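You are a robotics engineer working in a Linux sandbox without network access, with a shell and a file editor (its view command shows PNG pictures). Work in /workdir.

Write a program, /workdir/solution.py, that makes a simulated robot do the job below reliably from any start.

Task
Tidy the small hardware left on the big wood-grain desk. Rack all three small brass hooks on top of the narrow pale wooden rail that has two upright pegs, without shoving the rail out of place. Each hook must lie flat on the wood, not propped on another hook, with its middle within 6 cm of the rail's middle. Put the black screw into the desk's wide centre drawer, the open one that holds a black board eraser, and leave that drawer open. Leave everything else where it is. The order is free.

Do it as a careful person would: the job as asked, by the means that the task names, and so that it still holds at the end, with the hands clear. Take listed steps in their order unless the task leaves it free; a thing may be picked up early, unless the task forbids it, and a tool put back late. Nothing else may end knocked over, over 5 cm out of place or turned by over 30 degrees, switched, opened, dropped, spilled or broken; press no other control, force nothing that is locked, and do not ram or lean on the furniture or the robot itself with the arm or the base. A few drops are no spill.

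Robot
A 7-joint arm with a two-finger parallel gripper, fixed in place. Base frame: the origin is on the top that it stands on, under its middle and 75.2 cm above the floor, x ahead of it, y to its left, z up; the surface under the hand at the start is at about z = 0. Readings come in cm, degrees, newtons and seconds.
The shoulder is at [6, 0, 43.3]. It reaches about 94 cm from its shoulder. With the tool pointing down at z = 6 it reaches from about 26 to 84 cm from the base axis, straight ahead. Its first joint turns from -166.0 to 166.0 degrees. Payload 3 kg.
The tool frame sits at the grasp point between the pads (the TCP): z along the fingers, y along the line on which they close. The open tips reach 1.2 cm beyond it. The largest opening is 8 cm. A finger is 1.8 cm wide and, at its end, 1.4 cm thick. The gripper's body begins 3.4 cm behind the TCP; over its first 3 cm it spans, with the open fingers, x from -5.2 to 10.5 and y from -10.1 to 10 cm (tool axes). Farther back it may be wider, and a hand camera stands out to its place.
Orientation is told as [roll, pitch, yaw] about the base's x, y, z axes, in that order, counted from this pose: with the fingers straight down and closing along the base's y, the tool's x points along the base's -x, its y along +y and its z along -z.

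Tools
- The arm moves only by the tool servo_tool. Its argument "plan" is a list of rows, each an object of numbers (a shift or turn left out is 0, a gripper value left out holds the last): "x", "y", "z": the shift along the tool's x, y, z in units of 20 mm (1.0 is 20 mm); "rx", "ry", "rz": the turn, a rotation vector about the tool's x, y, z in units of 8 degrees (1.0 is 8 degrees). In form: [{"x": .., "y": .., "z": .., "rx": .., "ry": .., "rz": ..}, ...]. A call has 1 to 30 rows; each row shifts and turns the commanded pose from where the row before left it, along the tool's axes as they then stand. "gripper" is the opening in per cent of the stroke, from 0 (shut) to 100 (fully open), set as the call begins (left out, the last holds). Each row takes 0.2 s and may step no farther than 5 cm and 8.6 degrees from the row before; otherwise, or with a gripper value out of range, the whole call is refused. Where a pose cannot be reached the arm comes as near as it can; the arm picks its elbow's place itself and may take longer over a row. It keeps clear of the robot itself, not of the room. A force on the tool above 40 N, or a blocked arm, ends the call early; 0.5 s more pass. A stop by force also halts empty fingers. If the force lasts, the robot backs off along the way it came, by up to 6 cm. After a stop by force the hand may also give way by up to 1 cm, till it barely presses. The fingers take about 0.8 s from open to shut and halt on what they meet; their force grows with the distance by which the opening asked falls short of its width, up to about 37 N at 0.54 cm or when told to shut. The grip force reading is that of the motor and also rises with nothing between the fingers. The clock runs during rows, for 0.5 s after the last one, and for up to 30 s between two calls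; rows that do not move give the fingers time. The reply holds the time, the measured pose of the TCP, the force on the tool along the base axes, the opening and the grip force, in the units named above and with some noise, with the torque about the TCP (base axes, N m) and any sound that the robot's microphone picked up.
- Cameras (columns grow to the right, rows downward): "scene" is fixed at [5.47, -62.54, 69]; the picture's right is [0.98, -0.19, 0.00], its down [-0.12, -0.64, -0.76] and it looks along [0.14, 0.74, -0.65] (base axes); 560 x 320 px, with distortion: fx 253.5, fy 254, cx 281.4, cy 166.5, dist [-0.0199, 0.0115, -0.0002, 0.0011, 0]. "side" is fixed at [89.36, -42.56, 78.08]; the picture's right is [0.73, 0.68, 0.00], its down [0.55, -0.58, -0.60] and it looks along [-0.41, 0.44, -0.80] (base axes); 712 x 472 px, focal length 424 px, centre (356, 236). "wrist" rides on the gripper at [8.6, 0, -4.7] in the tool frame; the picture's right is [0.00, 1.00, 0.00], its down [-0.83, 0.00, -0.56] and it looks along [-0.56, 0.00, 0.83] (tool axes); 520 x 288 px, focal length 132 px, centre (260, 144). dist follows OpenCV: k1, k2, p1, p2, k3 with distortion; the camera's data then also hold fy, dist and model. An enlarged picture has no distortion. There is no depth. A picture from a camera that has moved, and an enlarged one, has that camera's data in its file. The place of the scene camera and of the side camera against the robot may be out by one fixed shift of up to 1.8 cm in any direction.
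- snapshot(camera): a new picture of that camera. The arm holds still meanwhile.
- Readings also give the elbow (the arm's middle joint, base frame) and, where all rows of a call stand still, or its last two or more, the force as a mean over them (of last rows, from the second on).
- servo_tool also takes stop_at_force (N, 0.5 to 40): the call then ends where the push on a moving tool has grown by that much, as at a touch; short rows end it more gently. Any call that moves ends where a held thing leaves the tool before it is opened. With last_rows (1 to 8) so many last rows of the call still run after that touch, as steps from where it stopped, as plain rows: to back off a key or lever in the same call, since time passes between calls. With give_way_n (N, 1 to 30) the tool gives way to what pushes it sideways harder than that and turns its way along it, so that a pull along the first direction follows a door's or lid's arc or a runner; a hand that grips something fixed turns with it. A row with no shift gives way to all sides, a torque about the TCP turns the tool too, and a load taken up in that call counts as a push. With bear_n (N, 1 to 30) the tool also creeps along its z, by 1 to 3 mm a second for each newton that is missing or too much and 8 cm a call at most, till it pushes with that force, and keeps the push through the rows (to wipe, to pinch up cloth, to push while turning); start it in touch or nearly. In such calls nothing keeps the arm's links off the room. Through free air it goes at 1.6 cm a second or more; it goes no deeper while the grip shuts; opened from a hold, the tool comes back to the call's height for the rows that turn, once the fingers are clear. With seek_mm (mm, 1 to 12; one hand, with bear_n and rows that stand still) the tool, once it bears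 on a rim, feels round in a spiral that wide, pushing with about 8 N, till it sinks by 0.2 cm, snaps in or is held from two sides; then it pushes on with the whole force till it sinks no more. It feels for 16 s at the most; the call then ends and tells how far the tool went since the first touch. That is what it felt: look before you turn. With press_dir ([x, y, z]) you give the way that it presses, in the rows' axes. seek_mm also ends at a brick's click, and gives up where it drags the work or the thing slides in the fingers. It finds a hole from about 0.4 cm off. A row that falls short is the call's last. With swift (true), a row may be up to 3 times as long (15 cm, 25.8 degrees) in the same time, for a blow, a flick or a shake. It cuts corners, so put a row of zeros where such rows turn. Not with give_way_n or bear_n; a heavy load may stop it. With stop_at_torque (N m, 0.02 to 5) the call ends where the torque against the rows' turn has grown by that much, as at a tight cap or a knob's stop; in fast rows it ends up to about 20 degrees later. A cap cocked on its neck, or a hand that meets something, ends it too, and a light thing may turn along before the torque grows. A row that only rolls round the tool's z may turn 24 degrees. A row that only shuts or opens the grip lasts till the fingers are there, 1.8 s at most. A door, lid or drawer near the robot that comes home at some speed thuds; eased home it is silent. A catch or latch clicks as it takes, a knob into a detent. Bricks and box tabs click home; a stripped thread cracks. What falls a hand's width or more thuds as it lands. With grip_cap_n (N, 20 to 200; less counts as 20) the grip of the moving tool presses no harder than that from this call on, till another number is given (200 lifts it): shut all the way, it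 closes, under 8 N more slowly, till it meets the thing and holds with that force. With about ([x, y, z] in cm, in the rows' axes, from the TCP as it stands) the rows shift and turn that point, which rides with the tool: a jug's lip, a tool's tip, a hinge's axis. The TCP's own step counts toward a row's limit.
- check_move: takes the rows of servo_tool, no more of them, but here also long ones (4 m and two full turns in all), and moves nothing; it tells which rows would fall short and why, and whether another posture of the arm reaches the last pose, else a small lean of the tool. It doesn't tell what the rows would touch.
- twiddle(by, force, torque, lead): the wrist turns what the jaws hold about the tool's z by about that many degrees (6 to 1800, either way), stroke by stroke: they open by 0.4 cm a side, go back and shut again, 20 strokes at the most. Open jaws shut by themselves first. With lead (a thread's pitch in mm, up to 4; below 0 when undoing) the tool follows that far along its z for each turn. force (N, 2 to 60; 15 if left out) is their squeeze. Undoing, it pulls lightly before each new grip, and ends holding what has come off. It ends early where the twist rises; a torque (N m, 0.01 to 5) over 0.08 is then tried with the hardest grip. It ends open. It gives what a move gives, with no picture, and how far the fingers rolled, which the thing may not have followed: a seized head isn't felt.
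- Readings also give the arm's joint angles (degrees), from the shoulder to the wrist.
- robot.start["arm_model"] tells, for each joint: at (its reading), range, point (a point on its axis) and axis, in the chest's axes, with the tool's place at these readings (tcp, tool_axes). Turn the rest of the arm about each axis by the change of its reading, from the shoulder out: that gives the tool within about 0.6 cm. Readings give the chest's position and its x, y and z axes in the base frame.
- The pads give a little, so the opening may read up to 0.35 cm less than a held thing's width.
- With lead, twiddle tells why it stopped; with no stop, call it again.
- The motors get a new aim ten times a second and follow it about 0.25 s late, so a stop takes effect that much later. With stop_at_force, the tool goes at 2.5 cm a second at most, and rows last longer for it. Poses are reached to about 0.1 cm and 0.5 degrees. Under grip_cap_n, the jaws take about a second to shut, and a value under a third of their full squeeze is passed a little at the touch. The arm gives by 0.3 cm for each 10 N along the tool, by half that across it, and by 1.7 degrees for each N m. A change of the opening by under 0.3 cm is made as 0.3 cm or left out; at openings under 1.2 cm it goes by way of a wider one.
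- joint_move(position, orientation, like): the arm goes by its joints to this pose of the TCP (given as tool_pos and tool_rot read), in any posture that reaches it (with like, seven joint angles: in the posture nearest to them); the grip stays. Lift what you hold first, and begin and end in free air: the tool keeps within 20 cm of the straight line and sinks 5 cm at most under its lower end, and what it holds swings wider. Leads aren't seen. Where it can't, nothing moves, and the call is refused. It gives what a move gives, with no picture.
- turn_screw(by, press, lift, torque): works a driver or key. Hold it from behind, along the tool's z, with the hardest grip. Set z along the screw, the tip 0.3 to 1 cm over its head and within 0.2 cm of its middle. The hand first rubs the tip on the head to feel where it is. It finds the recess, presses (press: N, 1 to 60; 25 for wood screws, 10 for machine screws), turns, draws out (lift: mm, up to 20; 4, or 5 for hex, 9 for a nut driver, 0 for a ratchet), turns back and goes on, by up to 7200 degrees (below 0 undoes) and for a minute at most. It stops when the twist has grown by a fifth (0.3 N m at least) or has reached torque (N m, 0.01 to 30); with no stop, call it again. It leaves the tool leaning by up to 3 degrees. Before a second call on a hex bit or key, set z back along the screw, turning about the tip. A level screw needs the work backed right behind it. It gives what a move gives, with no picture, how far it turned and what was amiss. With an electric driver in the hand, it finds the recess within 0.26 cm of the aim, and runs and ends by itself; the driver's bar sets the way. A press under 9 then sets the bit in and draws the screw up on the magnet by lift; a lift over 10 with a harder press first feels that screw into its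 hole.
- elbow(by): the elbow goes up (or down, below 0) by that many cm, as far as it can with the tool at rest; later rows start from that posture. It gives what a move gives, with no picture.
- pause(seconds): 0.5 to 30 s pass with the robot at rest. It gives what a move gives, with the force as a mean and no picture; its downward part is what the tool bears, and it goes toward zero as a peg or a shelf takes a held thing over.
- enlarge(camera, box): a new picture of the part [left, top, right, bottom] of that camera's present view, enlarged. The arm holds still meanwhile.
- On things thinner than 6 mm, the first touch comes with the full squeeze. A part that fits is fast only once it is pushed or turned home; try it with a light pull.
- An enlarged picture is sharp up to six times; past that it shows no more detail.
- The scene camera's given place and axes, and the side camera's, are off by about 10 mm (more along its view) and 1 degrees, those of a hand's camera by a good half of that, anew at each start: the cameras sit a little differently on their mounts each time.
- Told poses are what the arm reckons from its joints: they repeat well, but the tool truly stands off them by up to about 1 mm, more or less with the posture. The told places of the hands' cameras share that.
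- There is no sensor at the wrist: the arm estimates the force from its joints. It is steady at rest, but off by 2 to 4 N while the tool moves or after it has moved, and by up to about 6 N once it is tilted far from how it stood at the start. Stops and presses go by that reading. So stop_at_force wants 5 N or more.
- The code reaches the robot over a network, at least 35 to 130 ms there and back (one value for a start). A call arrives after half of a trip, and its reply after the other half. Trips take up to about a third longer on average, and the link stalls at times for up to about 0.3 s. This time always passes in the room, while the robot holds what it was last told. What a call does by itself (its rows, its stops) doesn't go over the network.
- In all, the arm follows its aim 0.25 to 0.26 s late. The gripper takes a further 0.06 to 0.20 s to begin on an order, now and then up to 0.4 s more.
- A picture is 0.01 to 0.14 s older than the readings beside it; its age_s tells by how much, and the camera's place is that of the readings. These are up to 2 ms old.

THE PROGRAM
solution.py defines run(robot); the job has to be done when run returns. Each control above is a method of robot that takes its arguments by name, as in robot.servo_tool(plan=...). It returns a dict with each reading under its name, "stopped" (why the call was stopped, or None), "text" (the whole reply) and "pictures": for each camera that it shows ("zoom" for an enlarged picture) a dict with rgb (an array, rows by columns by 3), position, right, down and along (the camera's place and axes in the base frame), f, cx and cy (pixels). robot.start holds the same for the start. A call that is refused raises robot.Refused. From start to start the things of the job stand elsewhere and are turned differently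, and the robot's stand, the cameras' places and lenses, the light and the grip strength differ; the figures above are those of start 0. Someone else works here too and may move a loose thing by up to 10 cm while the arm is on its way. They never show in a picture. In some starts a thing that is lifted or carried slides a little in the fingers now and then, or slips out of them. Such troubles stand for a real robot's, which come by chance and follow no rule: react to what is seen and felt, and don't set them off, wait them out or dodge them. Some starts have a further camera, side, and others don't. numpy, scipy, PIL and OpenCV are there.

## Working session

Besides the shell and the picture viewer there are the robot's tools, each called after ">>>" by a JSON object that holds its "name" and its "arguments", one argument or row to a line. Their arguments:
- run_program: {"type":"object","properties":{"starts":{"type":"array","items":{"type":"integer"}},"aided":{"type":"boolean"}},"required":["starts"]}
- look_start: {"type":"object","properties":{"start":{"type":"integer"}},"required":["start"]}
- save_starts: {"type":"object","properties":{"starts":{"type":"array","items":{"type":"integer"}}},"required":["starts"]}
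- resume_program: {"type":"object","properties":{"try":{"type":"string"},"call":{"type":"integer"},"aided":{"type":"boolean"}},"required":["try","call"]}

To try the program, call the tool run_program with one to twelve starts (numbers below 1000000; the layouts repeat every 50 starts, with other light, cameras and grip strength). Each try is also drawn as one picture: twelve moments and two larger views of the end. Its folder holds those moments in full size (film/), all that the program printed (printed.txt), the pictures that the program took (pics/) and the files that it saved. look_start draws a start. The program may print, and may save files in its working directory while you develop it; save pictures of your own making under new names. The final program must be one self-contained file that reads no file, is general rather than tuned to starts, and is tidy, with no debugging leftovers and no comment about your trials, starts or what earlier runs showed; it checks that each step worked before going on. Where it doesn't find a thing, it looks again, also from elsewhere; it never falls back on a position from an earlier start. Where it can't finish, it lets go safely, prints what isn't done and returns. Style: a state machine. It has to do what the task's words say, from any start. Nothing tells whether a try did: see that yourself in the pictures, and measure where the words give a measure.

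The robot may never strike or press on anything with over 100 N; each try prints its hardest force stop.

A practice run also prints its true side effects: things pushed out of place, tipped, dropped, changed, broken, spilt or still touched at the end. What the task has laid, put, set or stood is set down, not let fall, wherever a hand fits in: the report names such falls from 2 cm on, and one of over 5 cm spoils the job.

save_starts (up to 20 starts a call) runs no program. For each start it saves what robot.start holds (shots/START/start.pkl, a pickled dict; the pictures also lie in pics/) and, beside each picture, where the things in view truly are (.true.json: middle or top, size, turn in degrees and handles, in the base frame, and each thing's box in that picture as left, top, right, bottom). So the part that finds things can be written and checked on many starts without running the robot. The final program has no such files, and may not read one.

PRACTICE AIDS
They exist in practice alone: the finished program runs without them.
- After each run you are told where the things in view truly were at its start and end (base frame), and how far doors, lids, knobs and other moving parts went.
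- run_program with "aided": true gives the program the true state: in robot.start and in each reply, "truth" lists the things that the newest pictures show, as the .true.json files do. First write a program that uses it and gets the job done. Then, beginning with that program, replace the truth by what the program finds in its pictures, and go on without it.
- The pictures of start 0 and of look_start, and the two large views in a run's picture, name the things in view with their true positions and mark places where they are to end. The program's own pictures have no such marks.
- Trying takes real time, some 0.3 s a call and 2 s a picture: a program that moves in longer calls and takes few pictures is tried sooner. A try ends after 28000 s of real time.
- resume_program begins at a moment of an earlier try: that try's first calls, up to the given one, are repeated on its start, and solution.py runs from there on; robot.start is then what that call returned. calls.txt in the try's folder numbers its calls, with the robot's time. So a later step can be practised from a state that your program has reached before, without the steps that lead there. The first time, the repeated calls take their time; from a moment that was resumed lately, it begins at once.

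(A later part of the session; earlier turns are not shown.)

```bash
cd /workdir; cat dev/e_plan.py dev/b_geom.py
```

```text
# ---------------------------------------------------------------------------- reach and clearance

UPPER_ARM, FOREARM, ELBOW_OFFSETS = 32.66, 39.28, (14.63, 12.12)
WRIST_OFFSET, WRIST_TO_TOOL = 8.8, 20.7
STAND = Block(Frame(np.array([-2.75, 4.0]), 0.0), np.array([17.5, 17.8]), 10.3)
CARRY_HEIGHT = PEG_TOP + TIP + 1.5
SLOT_LIMIT, RACKED_LIMIT = 5.3, 5.65    # from the rail's middle: where a hook is laid, and where it may stay


def wrist_of(pose):
    """Where the wrist stands against the shoulder."""
    fingers = axes_of(pose)[..., 2]
    back = pose[..., :3] - WRIST_TO_TOOL * fingers - SHOULDER
    aside = back - (back * fingers).sum(axis=-1, keepdims=True) * fingers
    return back - WRIST_OFFSET * aside / np.linalg.norm(aside, axis=-1, keepdims=True)


def stretch(pose):
    return np.linalg.norm(wrist_of(pose), axis=-1)


def strain(pose):
    """A cost for nearing the arm's limits; infinite beyond them."""
    length, spin = stretch(pose), spin_of(pose)
    cost = (1.2 * np.maximum(length - 69.0, 0) + 3.0 * np.maximum(length - 71.2, 0) + 0.5 * np.maximum(26.0 - length, 0)
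            + 0.002 * np.abs(spin - 45) + 0.03 * np.maximum(np.abs(spin - 45) - 135, 0))
    return np.where((length < UPPER_ARM + FOREARM) & (np.abs(spin - 45) < 160), cost, np.inf)


def elbow_up_posture(pose):
    """Joint angles that about reach the pose with the arm in an upright plane."""
    wrist = wrist_of(pose)
    length = np.clip(np.linalg.norm(wrist), 22.0, 71.5)
    at_shoulder, at_elbow = np.degrees(np.arccos([
        (UPPER_ARM ** 2 + length ** 2 - FOREARM ** 2) / (2 * UPPER_ARM * length),
        (UPPER_ARM ** 2 + FOREARM ** 2 - length ** 2) / (2 * UPPER_ARM * FOREARM)]))
    shoulder = np.degrees(np.arctan2(np.hypot(*wrist[:2]), wrist[2])) - at_shoulder - ELBOW_OFFSETS[0]
    elbow = 180 - at_elbow + sum(ELBOW_OFFSETS)
    lean = pose[4:] @ unit(azimuth(pose))
    return [float(a) for a in (azimuth(pose), shoulder, 0, elbow, 0, 180 - shoulder - elbow - lean, -spin_of(pose))]


def into_reach(pose, z, shortest=27.0, longest=70.0):
    """The pose at height z, moved toward or away from the base as little as the arm's stretch needs."""
    shifts = np.array(sorted(np.arange(-200, 151) * 0.2, key=abs))
    poses = np.tile(pose, (len(shifts), 1))
    poses[:, :2] += shifts[:, None] * unit(azimuth(pose))
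    poses[:, 2] = z
    length = stretch(poses)
    return poses[np.argmax((length >= shortest) & (length <= longest) & (radius(pose) + shifts > 17))]


def above(pose, rise):
    """A pose over this one that is no harder to reach."""
    length = stretch(pose)
    return into_reach(pose, pose[2] + rise, min(length - 0.1, 23.0 + 0.4 * rise), max(length + 0.01, 71.0))


def tip_depth(pitch):
    """How far the fingertips' lowest edge lies under the tool's point."""
    return unit(abs(pitch)) @ (TIP, PAD_HALF)


def skin(boxes, spacing):
    """Points all over the faces of boxes."""
    points = []
    for low, high in boxes:
        axes = [np.linspace(a, b, int(np.ceil((b - a) / spacing)) + 1) for a, b in zip(low, high)]
        box = np.stack(np.meshgrid(*axes), axis=-1).reshape(-1, 3)
        points.append(box[(np.isclose(box, low) | np.isclose(box, high)).any(axis=1)])
    return np.vstack(points)


HAND_SKIN = skin(HAND_BOXES, 0.9)


@functools.cache
def finger_skin(opening):
    return skin(finger_boxes(opening), 0.45)


@dataclass
class Obstacles:
    """What the hand must keep off when it works on one level: blocks, and points on small things."""
    blocks: list
    points: np.ndarray
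    level: float

    def crowding(self, pose, opening):
        """A cost for the hand's nearness to things; infinite where it would touch."""
        axes = axes_of(pose)
        body, fingers = pose[:3] + HAND_SKIN @ axes.T, pose[:3] + finger_skin(opening) @ axes.T
        body = body[body[:, 2] < STAND.top + 2.0]
        body_gap = min(block.distance(body).min(initial=9.0) for block in self.blocks)
        finger_gap = min(block.distance(fingers).min() for block in self.blocks if block.top > self.level + 0.2)
        if body_gap < 0.4 or finger_gap < 0.2:
            return np.inf
        local, small_gap = (self.points - pose[:3]) @ axes, 9.0
        for low, high in finger_boxes(opening) + HAND_BOXES:
            outside = np.maximum(np.maximum(low - local, local - high), 0)
            small_gap = np.linalg.norm(outside, axis=1).min(initial=small_gap)
        return 3.0 * max(1.6 - body_gap, 0) + 4.0 * max(0.8 - finger_gap, 0) + 30.0 * max(0.55 - small_gap, 0) ** 2

    def approach_crowding(self, pose, opening):
        """The crowding at the pose and on the last of the way down to it."""
        cost = self.crowding(pose, opening)
        if np.isfinite(cost) and stretch(pose) < 32.0:
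            cost = max(cost, *(self.crowding(above(pose, rise), opening) for rise in (1.5, 3.0, 6.0)))
        return cost


def ranked(costs, *further_costs):
    """Indices in the order of their summed costs; the further ones are worked out only where needed."""
    queue = [(cost, 0, k) for k, cost in enumerate(costs) if np.isfinite(cost)]
    heapq.heapify(queue)
    while queue:
        cost, stage, k = heapq.heappop(queue)
        if stage == len(further_costs):
            note('ranked cost %.1f = %.1f + %.1f' % (cost, costs[k], cost - costs[k]))  # DEV
            yield k
        elif np.isfinite(cost := cost + further_costs[stage](k)):
            heapq.heappush(queue, (cost, stage + 1, k))


# ---------------------------------------------------------------------------- picking up and setting down

@dataclass
class Hold:
    """The hand on a part that lies flat, with the fingertips on the surface."""
    part: Part
    grasp: Grasp
    flip: float     # which way round the hand stands, 0 or 180
    pitch: float
    opening: float  # of the fingers before they close or after they let go

    @property
    def pose(self):
        yaw = self.part.yaw + self.part.hand * self.grasp.closing - 90 + self.flip
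        return make_pose(self.part.place(self.grasp.point), self.part.level + tip_depth(self.pitch), yaw, self.pitch)

    def overhang(self, pitch):
        """How far the part reaches under the fingertips once the hand has changed to this pitch."""
        pose = self.pose
        inside = (at_height(self.part.wire, self.part.level) - pose[:3]) @ axes_of(pose)
        lowest = (inside @ axes_of(make_pose((0, 0), 0, 0, pitch)).T)[:, 2].min()
        return max(-lowest - tip_depth(pitch), 0.0)

    def moved(self, frame, level, pitch):
        """The same hold where the part is let go."""
        return replace(self, part=replace(self.part, xy=frame.xy, yaw=frame.yaw, level=level), pitch=pitch,
                       opening=max(self.grasp.width + 0.9, 1.3))


def best_holds(holds, costs, obstacles, further_cost=lambda hold: 0.0):
    poses = np.array([hold.pose for hold in holds])
    order = ranked(np.array(costs) + strain(poses), lambda k: further_cost(holds[k]),
                   lambda k: obstacles.approach_crowding(poses[k], holds[k].opening))
    return (holds[k] for k in order)


def ways_to_pick(part, obstacles):
    holds, costs = [], []
    for grasp, flip, pitch, (play, play_cost) in itertools.product(
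            part.shape.grasps, (0, 180), range(-40, 21, 5), ((1.8, 0.0), (1.0, 1.0))):
        holds.append(Hold(part, grasp, flip, pitch, grasp.width + play))
        costs.append(grasp.cost + play_cost + abs(pitch) / 10)
    return best_holds(holds, costs, obstacles)


def pitches_for(hold):
    """The pitches at which a held part may be let go, each with a cost for the tilt it then has."""
    tilts = hold.part.shape is HOOK or hold.grasp.closing != 0
    return [(pitch, abs(pitch - hold.pitch) / 8 * tilts + abs(pitch) / 40)
            for pitch in sorted({hold.pitch, *range(-40, 21, 10)})]


def squeeze(gap):
    """A cost for the gap between two hooks on the rail."""
    return np.where(gap < 0.3, np.inf, 6.0 * np.maximum(1.3 - gap, 0) ** 2)


def slot_costs(slots, rail, obstacles):
    """What it would cost to lay a hook, held in the usual way, across the rail at each slot."""
    costs = []
    for s in slots:
        holds = [Hold(Part(HOOK, rail.place([s, 0]), rail.yaw + yaw, 1, RAIL_TOP), HOOK.grasps[0], flip, pitch, 1.3)
                 for yaw, flip, pitch in itertools.product((90, 270), (0, 180), (-15, 0, 15))]
        ease = [abs(hold.pitch) / 8 + strain(hold.pose) for hold in holds]
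        costs.append(min(0.04 * s ** 2 + min(ease[k] + obstacles.crowding(holds[k].pose, 1.3)
                                             for k in np.argsort(ease)[:3]), 15.0))
    return np.array(costs)


def ways_to_rack(hold, rail, neighbours, obstacles):
    """Hooks go side by side across the rail if they can, leaving room for those still to come."""
    slots = np.linspace(-SLOT_LIMIT, SLOT_LIMIT, 37)
    holds, costs = [], []
    for s, (yaw, t, lie_cost), (pitch, pitch_cost) in itertools.product(
            slots, [(90, 0, 0), (270, 0, 0), *((yaw, t, 3 + 2 * abs(t)) for yaw in (0, 180) for t in (-1.2, 0, 1.2))],
            pitches_for(hold)):
        if np.hypot(s, t) <= SLOT_LIMIT + 0.01:
            holds.append(hold.moved(Frame(rail.place([s, t]), rail.yaw + yaw), RAIL_TOP, pitch))
            unlike = sum(abs(wrap(rail.yaw + yaw - hook.yaw)) > 45 for hook in neighbours)
            costs.append(0.04 * s ** 2 + lie_cost + pitch_cost + 0.5 * unlike)
    later = slot_costs(slots, rail, replace(obstacles, points=np.zeros((0, 3))))
    to_come = 2 - len(neighbours)

    def room_cost(hold):
        cost = sum(squeeze(distances(hold.part.wire, hook.wire).min() - HOOK.thickness) for hook in neighbours)
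        free = later.copy()
        for hook in neighbours + [hold.part]:
            free += squeeze(np.abs(slots[:, None] - rail.local(hook.wire)[:, 0]).min(axis=1) - 1.25)
        if to_come == 2:
            free = free[:, None] + free + squeeze(np.abs(slots[:, None] - slots) - 2.1)
        return cost + min(free.min(), 40.0) * (to_come > 0)

    return best_holds(holds, costs, obstacles, room_cost)


def ways_to_stow(hold, drawer, obstacles):
    """The screw goes on the drawer's floor, near the middle and clear of the eraser."""
    holds, costs = [], []
    hand_yaw = hold.pose[3] - hold.part.yaw
    for x, y, yaw, (pitch, pitch_cost) in itertools.product(
            np.arange(5.0, drawer.length - 3.0, 1.5), np.arange(-21.0, 22.0, 3.0),
            (-40, -20, 0, 20, 40, 140, 160, 180, 200, 220), pitches_for(hold)):
        frame = Frame(drawer.edge.place([x, y]), drawer.edge.yaw + yaw - hand_yaw)
        holds.append(hold.moved(frame, DRAWER_FLOOR, pitch))
        costs.append(0.05 * abs(y) + 0.1 * abs(x - drawer.length / 2) + 0.5 * pitch_cost)

    def nearness(hold):
        gap = drawer.eraser.distance(at_height(hold.part.wire, DRAWER_FLOOR)).min()
        return np.inf if gap < 1.0 else 0.5 * max(4.0 - gap, 0)

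    return best_holds(holds, costs, obstacles, nearness)
# ---------------------------------------------------------------------------- geometry

TOOL_DOWN = np.diag([-1.0, 1.0, -1.0])
SHOULDER = np.array([6.0, 0.0, 43.3])


def unit(angle):
    """The horizontal unit vector(s) at this angle."""
    a = np.radians(angle)
    return np.stack([np.cos(a), np.sin(a)], axis=-1)


def angle_of(v):
    v = np.asarray(v)
    return np.degrees(np.arctan2(v[..., 1], v[..., 0]))


def wrap(angle, low=-180.0, period=360.0):
    return (angle - low) % period + low


def turned(points, angle):
    """Plane points turned about the origin."""
    c, s = unit(angle)
    return np.asarray(points, float) @ np.array([[c, s], [-s, c]])


def at_height(points, z):
    points = np.asarray(points, float)
    return np.concatenate([points, np.broadcast_to(z, points.shape[:-1])[..., None]], axis=-1)


def distances(first, second):
    """From each of the first points (rows) to each of the second (columns)."""
    return np.linalg.norm(first[:, None] - second[None], axis=-1)


def radius(p):
    """Distance from the arm's first axis."""
    return np.linalg.norm(np.asarray(p)[..., :2] - SHOULDER[:2], axis=-1)


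def azimuth(p):
    return angle_of(np.asarray(p)[..., :2] - SHOULDER[:2])


def within_radii(p, low, high):
    return SHOULDER[:2] + unit(azimuth(p)) * np.clip(radius(p), low, high)


def spin_of(pose):
    """The tool's yaw against the arm's direction, which the last joint has to supply."""
    return wrap(pose[..., 3] - azimuth(pose), -135.0)


def make_pose(xy, z, yaw, pitch=0.0):
    """A pose whose fingers lean by pitch toward yaw, so that they close along a level line."""
    return np.array([xy[0], xy[1], z, yaw, *(pitch * unit(yaw))])


def axes_of(pose):
    """The tool's axes, as matrix columns, for one pose or many."""
    pose = np.asarray(pose, float)
    zero = np.zeros(pose.shape[:-1])
    lean = Rotation.from_rotvec(np.stack([pose[..., 5], -pose[..., 4], zero], -1), degrees=True)
    yaw = Rotation.from_rotvec(np.stack([zero, zero, pose[..., 3]], -1), degrees=True)
    return (lean * yaw).as_matrix() @ TOOL_DOWN


def pose_from(position, axes):
    fingers = axes[:, 2]
    lean = unit(angle_of(fingers)) * np.degrees(np.arccos(np.clip(-fingers[2], -1, 1)))
    upright = Rotation.from_rotvec([-lean[1], lean[0], 0], degrees=True).as_matrix() @ axes
    return np.array([*position, angle_of(-upright[:, 0]), *lean])
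```

```bash
cd /workdir; ls runs/006_start17; wc runs/006_start17/log.txt; cut -c1-220 runs/006_start17/log.txt | head -150
```

```text
calls.txt
film
film.png
log.txt
pics
printed.txt
solution.py
  379  4916 27224 runs/006_start17/log.txt
==== FIND_DRAWER clock 0
go [ 50.41  22.98  50.   -62.64   0.    -0.  ]
   t2.4 [ 50.34  23.04  50.09 -62.7   -0.18   0.13] w8.00 F [-0.4 -0.2  0.6] q [ 25 -11   2 120   1  71  90] {'gripper': 100.0}  
  [pic 1]
go [50.41 22.98 50.   27.36  0.    0.  ]
   t5.6 [50.44 22.93 49.93 27.4   0.   -0.22] w8.00 F [-1.6  0.3  0.8] q [ 30 -11  -3 120  -1  70   0] {'gripper': 100.0}  
  [pic 2]
go [ 50.41  22.98  50.   117.36  -0.     0.  ]
   t8.8 [ 50.47  22.96  50.01 117.5    0.13  -0.04] w8.00 F [ 0.4 -0.7 -0.8] q [ 36 -11  -8 120  -2  70 -89] {'gripper': 100.0}  
  [pic 3]
go [ 50.41  22.98  50.   207.36  -0.    -0.  ]
   t12.0 [  50.38   22.97   50.04 -152.6     0.22    0.23] w8.00 F [1.2 0.4 0.5] q [  46  -11  -17  121   -3   70 -177] {'gripper': 100.0}  
  [pic 4]
edge score 1.72
   t16.4 [ 57.02  22.13  30.95  89.9   -0.03 -15.  ] w8.00 F [-0.8  0.5  0.7] q [ 33  14  -6 119 -14  55 -54] {'joint_move': ([ 23.,  14.,   0., 119.,   0.,  53., -67.])}  
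go [ 57.    22.09  31.    90.    -0.   -15.  ]
   t17.3 [ 57.01  22.04  31.07  90.    -0.   -15.  ] w8.00 F [-1.4  0.8  0.5] q [ 33  13  -6 119 -14  55 -54]   
  [pic 5]
front score 0.71
drawer Drawer(edge=Frame(xy=([54.5 , 15.37]), yaw=(90.33278839711087)), length=(19.250000000000004), eraser=Block(frame=Frame(xy=([68.24, 22.14]), yaw=8.239960670471191), half=([5.82, 2.43]), top=-5.7, bottom=-99.0))
==== SURVEY clock 17
   t19.4 [ 32.52  31.36  45.23  49.7   -9.7  -11.44] w8.00 F [-0.3  0.5  0. ] q [ 48 -15   2 130   0  80   0] {'joint_move': ([ 50., -15.,   0., 130.,   0.,  80.,  -0.])}  
go [ 32.54  31.37  45.23  49.76  -9.69 -11.45]
   t20.4 [ 32.53  31.36  45.24  49.79  -9.89 -11.54] w8.00 F [-0.3  0.5  0. ] q [ 48 -15   2 130   0  81   0]   
  [pic 6]
   t22.9 [ 46.82  -4.77  45.22  -6.41 -14.9    1.77] w8.00 F [-0.3  0.2  0.6] q [ -6 -15  -1 130   0  80   0] {'joint_move': ([ -7., -15.,   0., 130.,   0.,  80.,  -0.])}  
go [ 46.82  -4.71  45.23  -6.59 -14.9    1.72]
   t23.9 [ 46.83  -4.63  45.24  -6.9  -14.89   1.8 ] w8.00 F [-0.1  0.3  0.8] q [ -6 -15  -1 130   0  80   0]   
  [pic 7]
   t26.8 [ 13.04 -40.51  45.2  -80.1   -2.54  14.58] w8.00 F [-1.1  1.1 -0.5] q [-82 -15   2 130   0  80   0] {'joint_move': ([-80., -15.,   0., 130.,   0.,  80.,  -0.])}  
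go [ 13.07 -40.48  45.23 -80.1   -2.58  14.78]
   t27.8 [ 13.08 -40.53  45.27 -80.    -2.66  15.07] w8.00 F [-1.1  1.4 -0.4] q [-82 -15   2 130   0  81   0]   
  [pic 8]
   t30.0 [  -6.17  -61.96   45.16 -101.33    3.14   14.67] w8.00 F [ 0.  -0.2  0.5] q [-99  25  -3  79   1  91  -1] {'joint_move': ([-101.,   25.,    0.,   79.,    0.,   91.,   -0.])}  
go [  -6.19  -61.96   45.23 -101.13    2.9    14.72]
   t31.0 [  -6.21  -61.96   45.31 -100.96    2.53   14.59] w8.00 F [-1.1  0.2 -0.1] q [-98  25  -3  79   1  91  -1]   
  [pic 9]
   t33.6 [ 58.28 -45.2   45.28 -41.06 -11.58   9.7 ] w8.00 F [0.6 0.3 0.8] q [-41  42   1  51  -1 102   0] {'joint_move': ([-41.,  42.,   0.,  52.,   0., 102.,  -0.])}  
go [ 58.22 -45.24  45.23 -40.91 -11.34   9.82]
   t34.6 [ 58.16 -45.23  45.16 -40.63 -11.03   9.72] w8.00 F [0.  0.4 1. ] q [-41  41   1  53   0 101   0]   
  [pic 10]
   t36.4 [ 74.81  -6.62  45.25  -5.56 -15.06   1.17] w8.00 F [ 0.4  0.7 -1.2] q [ -6  42   1  51  -1 102   0] {'joint_move': ([ -6.,  42.,   0.,  52.,   0., 102.,  -0.])}  
go [ 74.76  -6.75  45.23  -5.61 -14.93   1.47]
   t37.4 [ 74.7   -6.86  45.22  -5.55 -14.89   1.84] w8.00 F [-0.3  0.  -0.3] q [ -7  41   2  52  -1 102   0]   
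  [pic 11]
rail score 0.88
ranked cost 1.1 = 1.1 + 0.0
go [ 65.57  -4.44  21.     4.56 -14.95  -1.19]
   t39.9 [ 65.61  -4.47  21.03   4.51 -14.95  -1.28] w8.00 F [ 0.6 -0.6  0. ] q [ -6  33   2 104  -4  59  -6]   
  [pic 12]
ranked cost 1.3 = 1.3 + 0.0
go [ 57.94   2.07  21.    94.56   1.19 -14.95]
   t43.2 [ 57.92   2.12  20.93  94.61   1.31 -15.04] w8.00 F [ 0.3 -1.1 -0.2] q [ -6  18  10 132 -33  35 -62]   
  [pic 13]
mount [ 0.14  0.01 -1.44 -0.02 -0.27  0.34] 144
front score 0.76
drawer Drawer(edge=Frame(xy=([54.75, 14.95]), yaw=(89.94088590259163)), length=(19.749999999999993), eraser=Block(frame=Frame(xy=([68.65, 21.87]), yaw=8.070958137512207), half=([5.99, 2.51]), top=-5.7, bottom=-99.0))
ranked cost 2.2 = 2.2 + 0.0
go [ 65.56  -5.67   8.55  -5.44 -14.93   1.42]
   t48.3 [ 65.65  -5.72   8.58  -5.33 -15.12   1.61] w8.00 F [ 0.3  0.4 -0.4] q [-6 48  0 99  0 48  0]   
  [pic 14]
steps [0.81 0.91 0.83 0.6 ]
rail Frame(xy=([58.29, -5.24]), yaw=(77.39791707628672))
found hook 0.0 []
found screw 0.0 []
found hook 3.0 []
found screw 3.0 []
parts [('screw', ([25.54,  5.77]), 28, 0.0, 1.0), ('hook', ([78.34, -0.1 ]), 98, 0.0, 0.85), ('hook', ([42.63, -8.53]), 357, 0.0, 0.82), ('hook', ([26.33, 12.72]), 317, 0.0, 0.77), ('screw', ([78.33,  5.52]), 3, 0.0, 0.5
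==== CHOOSE clock 48
==== LOCATE clock 48
ranked cost 1.5 = 1.5 + 0.0
go [ 65.65  -5.72  18.    -5.33 -15.12   1.61]
   t57.1 [ 65.54  -5.7   17.96  -5.23 -15.12   1.58] w8.00 F [ 0.3 -0.5  0.4] q [ -6  36   0 103   0  56   0]   
   t62.4 [  40.1    10.03   18.01 -152.2    -0.05    0.09] w8.00 F [0.1 1.1 0.1] q [   8    4    8  164   -2   13 -190] {'joint_move': ([  16.,    4.,    0.,  164.,    0.,   13., -191.])}  
go [ 33.6    8.15   8.75 207.95  -0.    -0.  ]
   t63.7 [  33.61    8.14    8.77 -151.7    -0.05    0.09] w8.00 F [ 0.6 -1.1 -1.1] q [  17   24   -2  169   -3  -13 -189]   
  [pic 15]
found hook 0.0 [(([26.41, 12.61]), 316, 1, 0.61)]
found screw 0.0 [(([24.99,  5.4 ]), 28, 1, 0.91)]
ranked cost 1.7 = 1.7 + 0.0
check [ 24.99   5.4    1.25 207.92  -0.    -0.  ] d 24.0 spin 192 would fall short: row 4, 5 (row 4: joint 6 at its end (1 is at the shoulder); short by 0.9 cm and 0.0 degrees; another posture of the arm reaches the last
ranked cost 2.0 = 2.0 + 0.0
check [ 24.99   5.4    1.32 207.92  -4.42  -2.34] d 24.2 spin 192 would fall short: row 5 (row 5: the arm would meet the robot's body; short by 1.4 cm and 0.0 degrees; another posture of the arm reaches the last pose)
ranked cost 2.3 = 2.3 + 0.0
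check [ 24.99   5.4    1.39 207.92  -8.84  -4.68] d 24.8 spin 192 every row is in reach
clutter 0 hold (Grasp(point=(0, 0), closing=90, width=0.6, cost=0.0), 180, 10, 2.4, ([ 24.99,   5.4 ,   1.39, 207.92,  -8.84,  -4.68]))
==== PICK clock 64
go [ 31.34   7.2    8.77 207.92  -8.84  -4.68]
   t66.0 [  31.36    7.24    8.74 -152.28   -8.67   -4.78] w2.44 F [-0.3  1.4 -0.3] q [  23   21   -5  168   -2    1 -188] {'gripper': 30.0}  
   t70.4 [  24.95    5.43    2.04 -152.28   -8.76   -4.83] w2.44 F [-0.9  0.9 -1.1] q [  22   42   -4  169   -3  -21 -186] {'stop_at_force': 10}  
go [ 24.99   5.4    2.09 207.92  -8.84  -4.68]
   t71.4 [  24.97    5.43    2.17 -151.81   -9.21   -4.83] w2.44 F [-0.4  0.3 -1.5] q [  22   42   -4  169   -3  -20 -186]   
   t73.3 [  25.02    5.38    1.37 -152.22   -8.94   -4.49] w2.44 F [-0.5 -0.5 -1.3] q [  22   44   -4  168   -4  -22 -186] {'stop_at_force': 5} stopped in row 7: the force on the tool passed its limit at 40 N (the readin
touch True [ 0.03 -0.02 -0.02] early 0.00
   t74.7 [  25.01    5.38    1.37 -152.22   -8.94   -4.49] w0.88 F [-0.6 -0.5 -1.5] q [  22   44   -4  168   -4  -22 -186] {'gripper': 0}  
   t75.6 [  25.02    5.38    1.37 -152.22   -8.94   -4.49] w0.88 F [-0.6 -0.5 -1.4] q [  22   44   -4  168   -4  -22 -186]   
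go [  31.56    7.23    8.84 -152.22   -8.94   -4.49]
   t77.2 [  31.52    7.25    8.91 -152.22   -8.94   -4.49] w0.88 F [ 0.2 -0.9 -0.1] q [  20   21   -5  168   -6    2 -186]   
==== STOW clock 77
ranked cost 1.6 = 0.6 + 1.0
check [54.77 28.95 -7.31 89.94  0.01 10.  ] d 55.6 spin 59 every row is in reach
stow (([14.,  0.]), 10, ([54.77, 28.95, -7.31, 89.94,  0.01, 10.  ]))
go [54.77 28.95  8.84 89.94  0.01 10.  ]
   t84.2 [54.76 28.98  8.81 90.11 -0.12 10.1 ] w0.77 F [ 0.5  0.9 -0.4] q [ 38  40  -6 120  40  19 -94]   
  [pic 16]
eraser Block(frame=Frame(xy=([68.43, 21.72]), yaw=7.7060699462890625), half=([6.2 , 2.73]), top=-5.7, bottom=-99.0)
   t91.0 [54.87 28.9  -6.62 89.7   0.05 10.  ] w0.77 F [-0.5  1.7  0.2] q [  32   64    2  104   43    9 -100] {'stop_at_force': 10}  
go [54.77 28.95 -6.61 89.94  0.01 10.  ]
   t92.0 [54.77 29.01 -6.62 90.1  -0.02 10.  ] w0.77 F [-0.5  1.5 -0.1] q [  32   64    2  104   43    9 -100]   
   t93.4 [54.8  28.88 -7.01 90.1  -0.02 10.1 ] w0.75 F [-0.2  0.7  0.7] q [  31   65    2  103   43    9 -100] {'stop_at_force': 5} stopped in row 4: the force on the tool changed by as much as was asked; the commanded p
   t94.6 [54.81 28.89 -7.01 90.2  -0.04 10.1 ] w0.75 F [-0.5  0.5  1.2] q [  31   65    2  103   43    9 -100] {'stop_at_force': 5} stopped in row 3: the force on the tool changed by as much as was asked; the commanded p
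touch True [ 0.04 -0.06  0.3 ] early 0.00
   t95.5 [54.81 28.89 -7.02 89.7   0.05 10.1 ] w1.46 F [-0.3  0.6  0.2] q [  31   65    2  103   43    9 -100] {'gripper': 18.75}  
go [54.81 28.89  8.05 89.7   0.05 10.1 ]
   t97.3 [54.73 29.    8.06 89.6   0.07 10.1 ] w1.46 F [ 0.5  1.  -0.8] q [ 38  41  -5 120  40  18 -93]   
   t98.9 [54.73 28.99  8.04 89.7   0.05 10.1 ] w7.98 F [ 0.6  1.  -0.7] q [ 38  41  -5 120  40  18 -93] {'gripper': 100.0}  
==== CHECK_DRAWER clock 99
ranked cost 1.4 = 1.4 + 0.0
go [ 55.14  31.91  20.    86.98  -0.79 -14.98]
   t100.5 [ 55.09  31.94  20.08  86.94  -0.51 -15.09] w7.98 F [-1.6 -0.1 -0.7] q [ 68  35 -34 112  10  48 -56]   
  [pic 17]
found screw 0.0 []
found screw -8.7 [(([54.83, 28.19]), 89, 1, 1.0)]
==== CHOOSE clock 100
==== LOCATE clock 100
ranked cost 0.1 = 0.1 + 0.0
   t104.2 [41.33 -8.47 18.01 -2.9   0.2  -0.01] w7.98 F [-0.6  0.8 -0.8] q [-14   4   0 162   0  13 -11] {'joint_move': ([-13.,   4.,   0., 162.,   0.,  13., -11.])}  
go [ 41.33  -8.47   8.75 357.39   0.    -0.  ]
   t105.3 [41.29 -8.45  8.72 -2.4  -0.3  -0.09] w7.98 F [-0.9  0.5  0.8] q [-13  26   0 157  -1  -2 -10]   
  [pic 18]
found hook 0.0 [(([42.62, -8.53]), -3, 1, 0.96)]
found screw 0.0 []
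ranked cost 0.1 = 0.1 + 0.0
check [41.32 -8.45  1.25 -3.27  0.   -0.  ] d 34.8 spin 10 every row is in reach
clutter 0 hold (Grasp(point=(-1.3, 0), closing=90, width=0.35, cost=0.0), 0, 0, 2.15, ([41.32, -8.45,  1.25, -3.27,  0.  , -0.  ]))
==== PICK clock 105
go [41.32 -8.45  8.72 -3.27  0.   -0.  ]
   t107.5 [41.3  -8.44  8.7  -3.3   0.1  -0.01] w2.18 F [-0.5  0.2  0.6] q [-14  26   0 157   0  -3 -10] {'gripper': 26.875}  
   t110.7 [41.38 -8.45  2.   -3.3   0.1  -0.01] w2.18 F [0.2 0.3 0. ] q [-13  41   0 150   0 -11 -10] {'stop_at_force': 10}  
go [41.32 -8.45  1.95 -3.27  0.   -0.  ]
   t111.7 [41.26 -8.46  1.97 -3.3   0.1  -0.01] w2.18 F [ 0.   0.5 -0.4] q [-13  41   0 151   0 -11 -10]   
   t113.8 [41.3  -8.45  1.24 -3.3   0.1  -0.01] w2.18 F [-0.3  0.4  0.7] q [-13  42   0 150   0 -12 -10] {'stop_at_force': 5} stopped in row 8: the force on the tool changed by as much as was asked; the commanded pose no
touch True [-0.02  0.   -0.01] early 0.00
   t115.2 [41.32 -8.44  1.25 -3.3  -0.41 -0.08] w0.27 F [-0.1  0.7  0.1] q [-13  42   0 150   0 -11 -10] {'gripper': 0}  
   t116.1 [41.32 -8.44  1.25 -3.3  -0.41 -0.08] w0.27 F [-0.1  0.7  0.2] q [-13  42   0 150   0 -11 -10]   
go [41.32 -8.44  8.61 -3.3  -0.41 -0.08]
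   t117.7 [41.29 -8.51  8.65 -3.4  -0.41 -0.08] w0.27 F [-0.3 -0.6 -1. ] q [-13  26   0 157   0  -2 -10]   
==== RACK clock 118
ranked cost 2.1 = 2.1 + 0.0
go [ 65.11  -7.16   9.11 -15.72 -14.44   4.07]
```

```bash
cd /workdir; cat dev/z_dev.py; cat dev/c_cam.py
```

```text
import time as _time, traceback as _tb
np.set_printoptions(precision=2, suppress=True, linewidth=250)
_LOG = []
_PICS = [0]
def note(*a):
    _LOG.append(' '.join(str(x) for x in a).replace('array', '').replace('np.float64', '').replace('np.float32', ''))
def note_error():
    note('ERROR', _tb.format_exc()[-700:])
def note_picture():
    _PICS[0] += 1; note('  [pic %d]' % _PICS[0])
def note_reading(arm, options):
    r = arm.reading
    note('   t%.1f' % r['clock'], arm.pose, 'w%.2f' % r['grip_width'], 'F', np.round(r['wrist_force'], 1), 'q', np.round(r['joint angles']).astype(int), options or '', r['stopped'] or '', r.get('sound') or '')
    if 'ound' in r['text'] or 'hear' in r['text']: note('   TEXT', r['text'][-200:])
def run(robot):
    job = Job(robot); t = _time.time()
    try:
        job.run()
    except Exception:
        note_error(); print(_tb.format_exc()[-500:])
    finally:
        open('log.txt', 'w').write('\n'.join(_LOG))
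    print(' '.join('%s:%d' % (k.name[:9], v) for k, v in job.visits.items()), 'slips', sum('SLIPPED' in l for l in _LOG), 'real %.0f' % (_time.time() - t))
# ---------------------------------------------------------------------------- the hand and its camera

LENS = np.array([8.6, 0.0, -4.7])
LENS_AXES = np.array([[0.0, -0.829, -0.559], [1.0, 0.0, 0.0], [0.0, -0.559, 0.829]])
TIP = 1.25          # how far the fingertips reach beyond the tool's point
PAD_HALF = 0.9      # half a finger's width
FULL_OPENING = 8.0
HAND_BOXES = [      # (low corner, high corner) in tool axes
    ((-3.2, -10.3, -10.2), (3.2, 10.3, -3.4)),      # body
    ((-5.3, -2.0, -8.5), (0.0, 2.0, -3.4)),         # block behind the fingers
    ((0.0, -2.2, -9.5), (11.2, 2.2, -3.6)),         # camera on its stalk
    ((-5.0, -10.0, -20.0), (5.0, 5.0, -10.2)),      # wrist
]
HELD_BOX = ((-3.2, -1.2, 0.3), (3.2, 1.2, 1.7))     # room for a part between the fingertips


def finger_boxes(opening):
    gap = opening / 2
    boxes = []
    for half, thick, low, high in ((PAD_HALF, 1.45, -0.7, TIP), (1.0, 1.9, -1.4, -0.7), (1.1, 2.7, -3.4, -1.4)):
        boxes.append(((-half, gap, low), (half, gap + thick, high)))
        boxes.append(((-half, -gap - thick, low), (half, -gap, high)))
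    return boxes


def corners(box):
    return np.array(list(itertools.product(*zip(*box))))


def lens_pose(xy, z, yaw, pitch):
    """The tool pose that puts the camera at this place."""
    pose = make_pose(xy, z, yaw, pitch)
    pose[:3] -= axes_of(pose) @ LENS
    return pose


class Mount:
    """How the camera truly sits against its told place: a shift and a turn in its own axes."""

    def __init__(self):
        self.error = np.zeros(6)

    def correct(self, position, axes, error=None):
        error = self.error if error is None else error
        return position + axes @ error[:3], axes @ Rotation.from_rotvec(error[3:], degrees=True).as_matrix()


class Grid:
    """A level raster of places: rows run along its own x, columns along its own y."""

    def __init__(self, centre, half, cell, angle=0.0):
        self.centre, self.cell, self.angle = np.asarray(centre[:2], float), cell, angle
        self.middle = np.round(np.broadcast_to(half, 2) / cell).astype(int)
        self.shape = tuple(2 * self.middle + 1)

    def place(self, index):
        return self.centre + turned((np.asarray(index) - self.middle) * self.cell, self.angle)

    def index(self, xy):
        return turned(np.asarray(xy)[..., :2] - self.centre, -self.angle) / self.cell + self.middle

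    def places(self):
        return self.place(np.moveaxis(np.indices(self.shape), 0, -1))


class View:
    """One picture of the hand camera, with the geometry to measure in it."""

    def __init__(self, picture, mount, opening=FULL_OPENING, holding=False):
        self.rgb = np.ascontiguousarray(picture["rgb"])
        self.f = picture["f"]
        self.centre = np.array([picture["cx"], picture["cy"]]) - 0.5
        self.told = (np.array(picture["position"], float),
                     np.column_stack([picture[k] for k in ("right", "down", "along")]))
        self.mount = mount
        self.hand = finger_boxes(opening) + HAND_BOXES[:1] + [HELD_BOX] * holding
        self.tool_axes = self.told[1] @ LENS_AXES.T
        self.tool_position = self.told[0] - self.tool_axes @ LENS

    @property
    def position(self):
        return self.mount.correct(*self.told)[0]

    def pixels(self, points):
        position, axes = self.mount.correct(*self.told)
        local = (points - position) @ axes
        return self.centre + self.f * local[..., :2] / np.maximum(local[..., 2:], 1e-2)

    def on_plane(self, pixels, z, error=None):
        position, axes = self.mount.correct(*self.told, error)
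        rays = at_height((pixels - self.centre) / self.f, 1.0) @ axes.T
        return (position + rays * ((z - position[2]) / rays[..., 2:]))[..., :2]

    def unblocked(self, margin):
        """The pixels that the hand, grown by a margin, leaves free."""
        mask = np.full(self.rgb.shape[:2], 255, np.uint8)
        for low, high in self.hand:
            box = corners((np.array(low) - margin, np.array(high) + margin))
            outline = self.pixels(self.tool_position + box @ self.tool_axes.T)
            cv2.fillConvexPoly(mask, cv2.convexHull(np.clip(outline, -2e4, 2e4).astype(np.int32)), 0)
        return mask

    def sample(self, points, margin=0.5):
        """The colours seen at a 2-D array of points, and which of the points are in sight."""
        where = np.clip(self.pixels(points), -99, 9999).astype(np.float32)
        colour = cv2.remap(self.rgb, where, None, cv2.INTER_LINEAR, borderMode=cv2.BORDER_REPLICATE)
        seen = cv2.remap(self.unblocked(margin), where, None, cv2.INTER_LINEAR) == 255
        return colour.astype(np.float32), seen

    def from_above(self, grid, z, slant=62.0):
        """The level plane at z as if seen from straight above."""
        places, position = grid.places(), self.position
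        colour, seen = self.sample(at_height(places, z))
        near = np.linalg.norm(places - position[:2], axis=-1) < (position[2] - z) * np.tan(np.radians(slant))
        return colour, seen & near

    def footprint(self, z, slant=62.0):
        """The middle and the half size of the part of the plane at z that the picture shows."""
        height, width = self.rgb.shape[:2]
        border = np.array(list(itertools.product(np.linspace(0, width, 9), np.linspace(0, height, 9))))
        position, axes = self.mount.correct(*self.told)
        rays = at_height((border - self.centre) / self.f, 1.0) @ axes.T
        drop = np.maximum(-rays[:, 2:], np.linalg.norm(rays[:, :2], axis=1, keepdims=True) / np.tan(np.radians(slant)))
        places = position[:2] + rays[:, :2] / drop * (position[2] - z)
        return (places.max(0) + places.min(0)) / 2, (places.max(0) - places.min(0)) / 2


def blur(image, sigma):
    return cv2.GaussianBlur(image, (0, 0), sigma)


def brightness(colour):
    return np.log(colour.mean(axis=-1) + 6.0)


def yellowness(colour):
    return np.log((colour[..., 0] + colour[..., 1] + 16.0) / (2 * colour[..., 2] + 16.0))


def redness(colour):
    return np.log((colour[..., 0] + 8.0) / (colour[..., 1] + 8.0))


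def grain_ties(views, slack):
    """Marks of the desk's grain that two views share: (view, view, pixels in one, pixels in the other)."""
    grid = Grid((35.0, 0.0), (75.0, 100.0), 0.3)
    patch, search = 10, int(slack / grid.cell) + 1
    edge = patch + search
    maps = []
    for view in views:
        colour, seen = view.from_above(grid, 0.0, slant=55.0)
        light = brightness(colour)
        desk_like = (yellowness(blur(colour, 1.5)) < 0.55) & (blur(light, 4.0) > 4.0)
        usable = cv2.erode((seen & desk_like).astype(np.uint8), np.ones((2 * patch + 1,) * 2, np.uint8))
        usable[:edge], usable[-edge:], usable[:, :edge], usable[:, -edge:] = 0, 0, 0, 0
        maps.append((blur(light, 0.9) - blur(light, 4.0), usable))
    ties = []
    for i, j in itertools.combinations(range(len(views)), 2):
        (first, first_usable), (second, second_usable) = maps[i], maps[j]
        shared = first_usable & second_usable
        marks = cv2.goodFeaturesToTrack(first, 40, 0.1, 12, mask=shared, blockSize=9) if shared.any() else None
        pairs = []
        for c, r in [] if marks is None else marks[:, 0].astype(int):
            score = cv2.matchTemplate(second[r - edge:r + edge + 1, c - edge:c + edge + 1],
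                                      first[r - patch:r + patch + 1, c - patch:c + patch + 1], cv2.TM_CCOEFF_NORMED)
            a, b = np.unravel_index(score.argmax(), score.shape)
            if score[a, b] < 0.75 or min(a, b) == 0 or max(a, b) == 2 * search:
                continue
            near = score[a - 1:a + 2, b - 1:b + 2].astype(float)
            slope = np.array([near[2, 1] - near[0, 1], near[1, 2] - near[1, 0]]) / 2
            cross = (near[2, 2] + near[0, 0] - near[0, 2] - near[2, 0]) / 4
            curve = np.array([[near[2, 1] + near[0, 1] - 2 * near[1, 1], cross],
                              [cross, near[1, 2] + near[1, 0] - 2 * near[1, 1]]])
            if np.linalg.eigvalsh(curve)[1] < -0.01:
                pairs.append([(r, c), np.array([r + a, c + b]) - search - np.linalg.solve(curve, slope)])
        if pairs:
            places = at_height(grid.place(np.array(pairs)), 0.0)
            ties.append((views[i], views[j], views[i].pixels(places[:, 0]), views[j].pixels(places[:, 1])))
    return ties


def calibrate(mount, views):
    """Set the mount so that all views agree on where the desk's grain lies; returns how many ties do."""
    agreeing = 0
    for slack, scales in ((4.0, (1.0, 0.3)), (1.2, (0.1,))):
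        ties = grain_ties(views, slack)
        if not ties:
            break

        def misfit(error):
            gaps = [a.on_plane(pa, 0.0, error) - b.on_plane(pb, 0.0, error) for a, b, pa, pb in ties]
            return np.concatenate([np.concatenate(gaps).ravel(), 0.05 * error])

        for scale in scales:
            fit = optimize.least_squares(misfit, mount.error, loss="cauchy", f_scale=scale)
            mount.error = fit.x
        agreeing = int((np.linalg.norm(fit.fun[:-6].reshape(-1, 2), axis=1) < 0.25).sum())
    return agreeing
```

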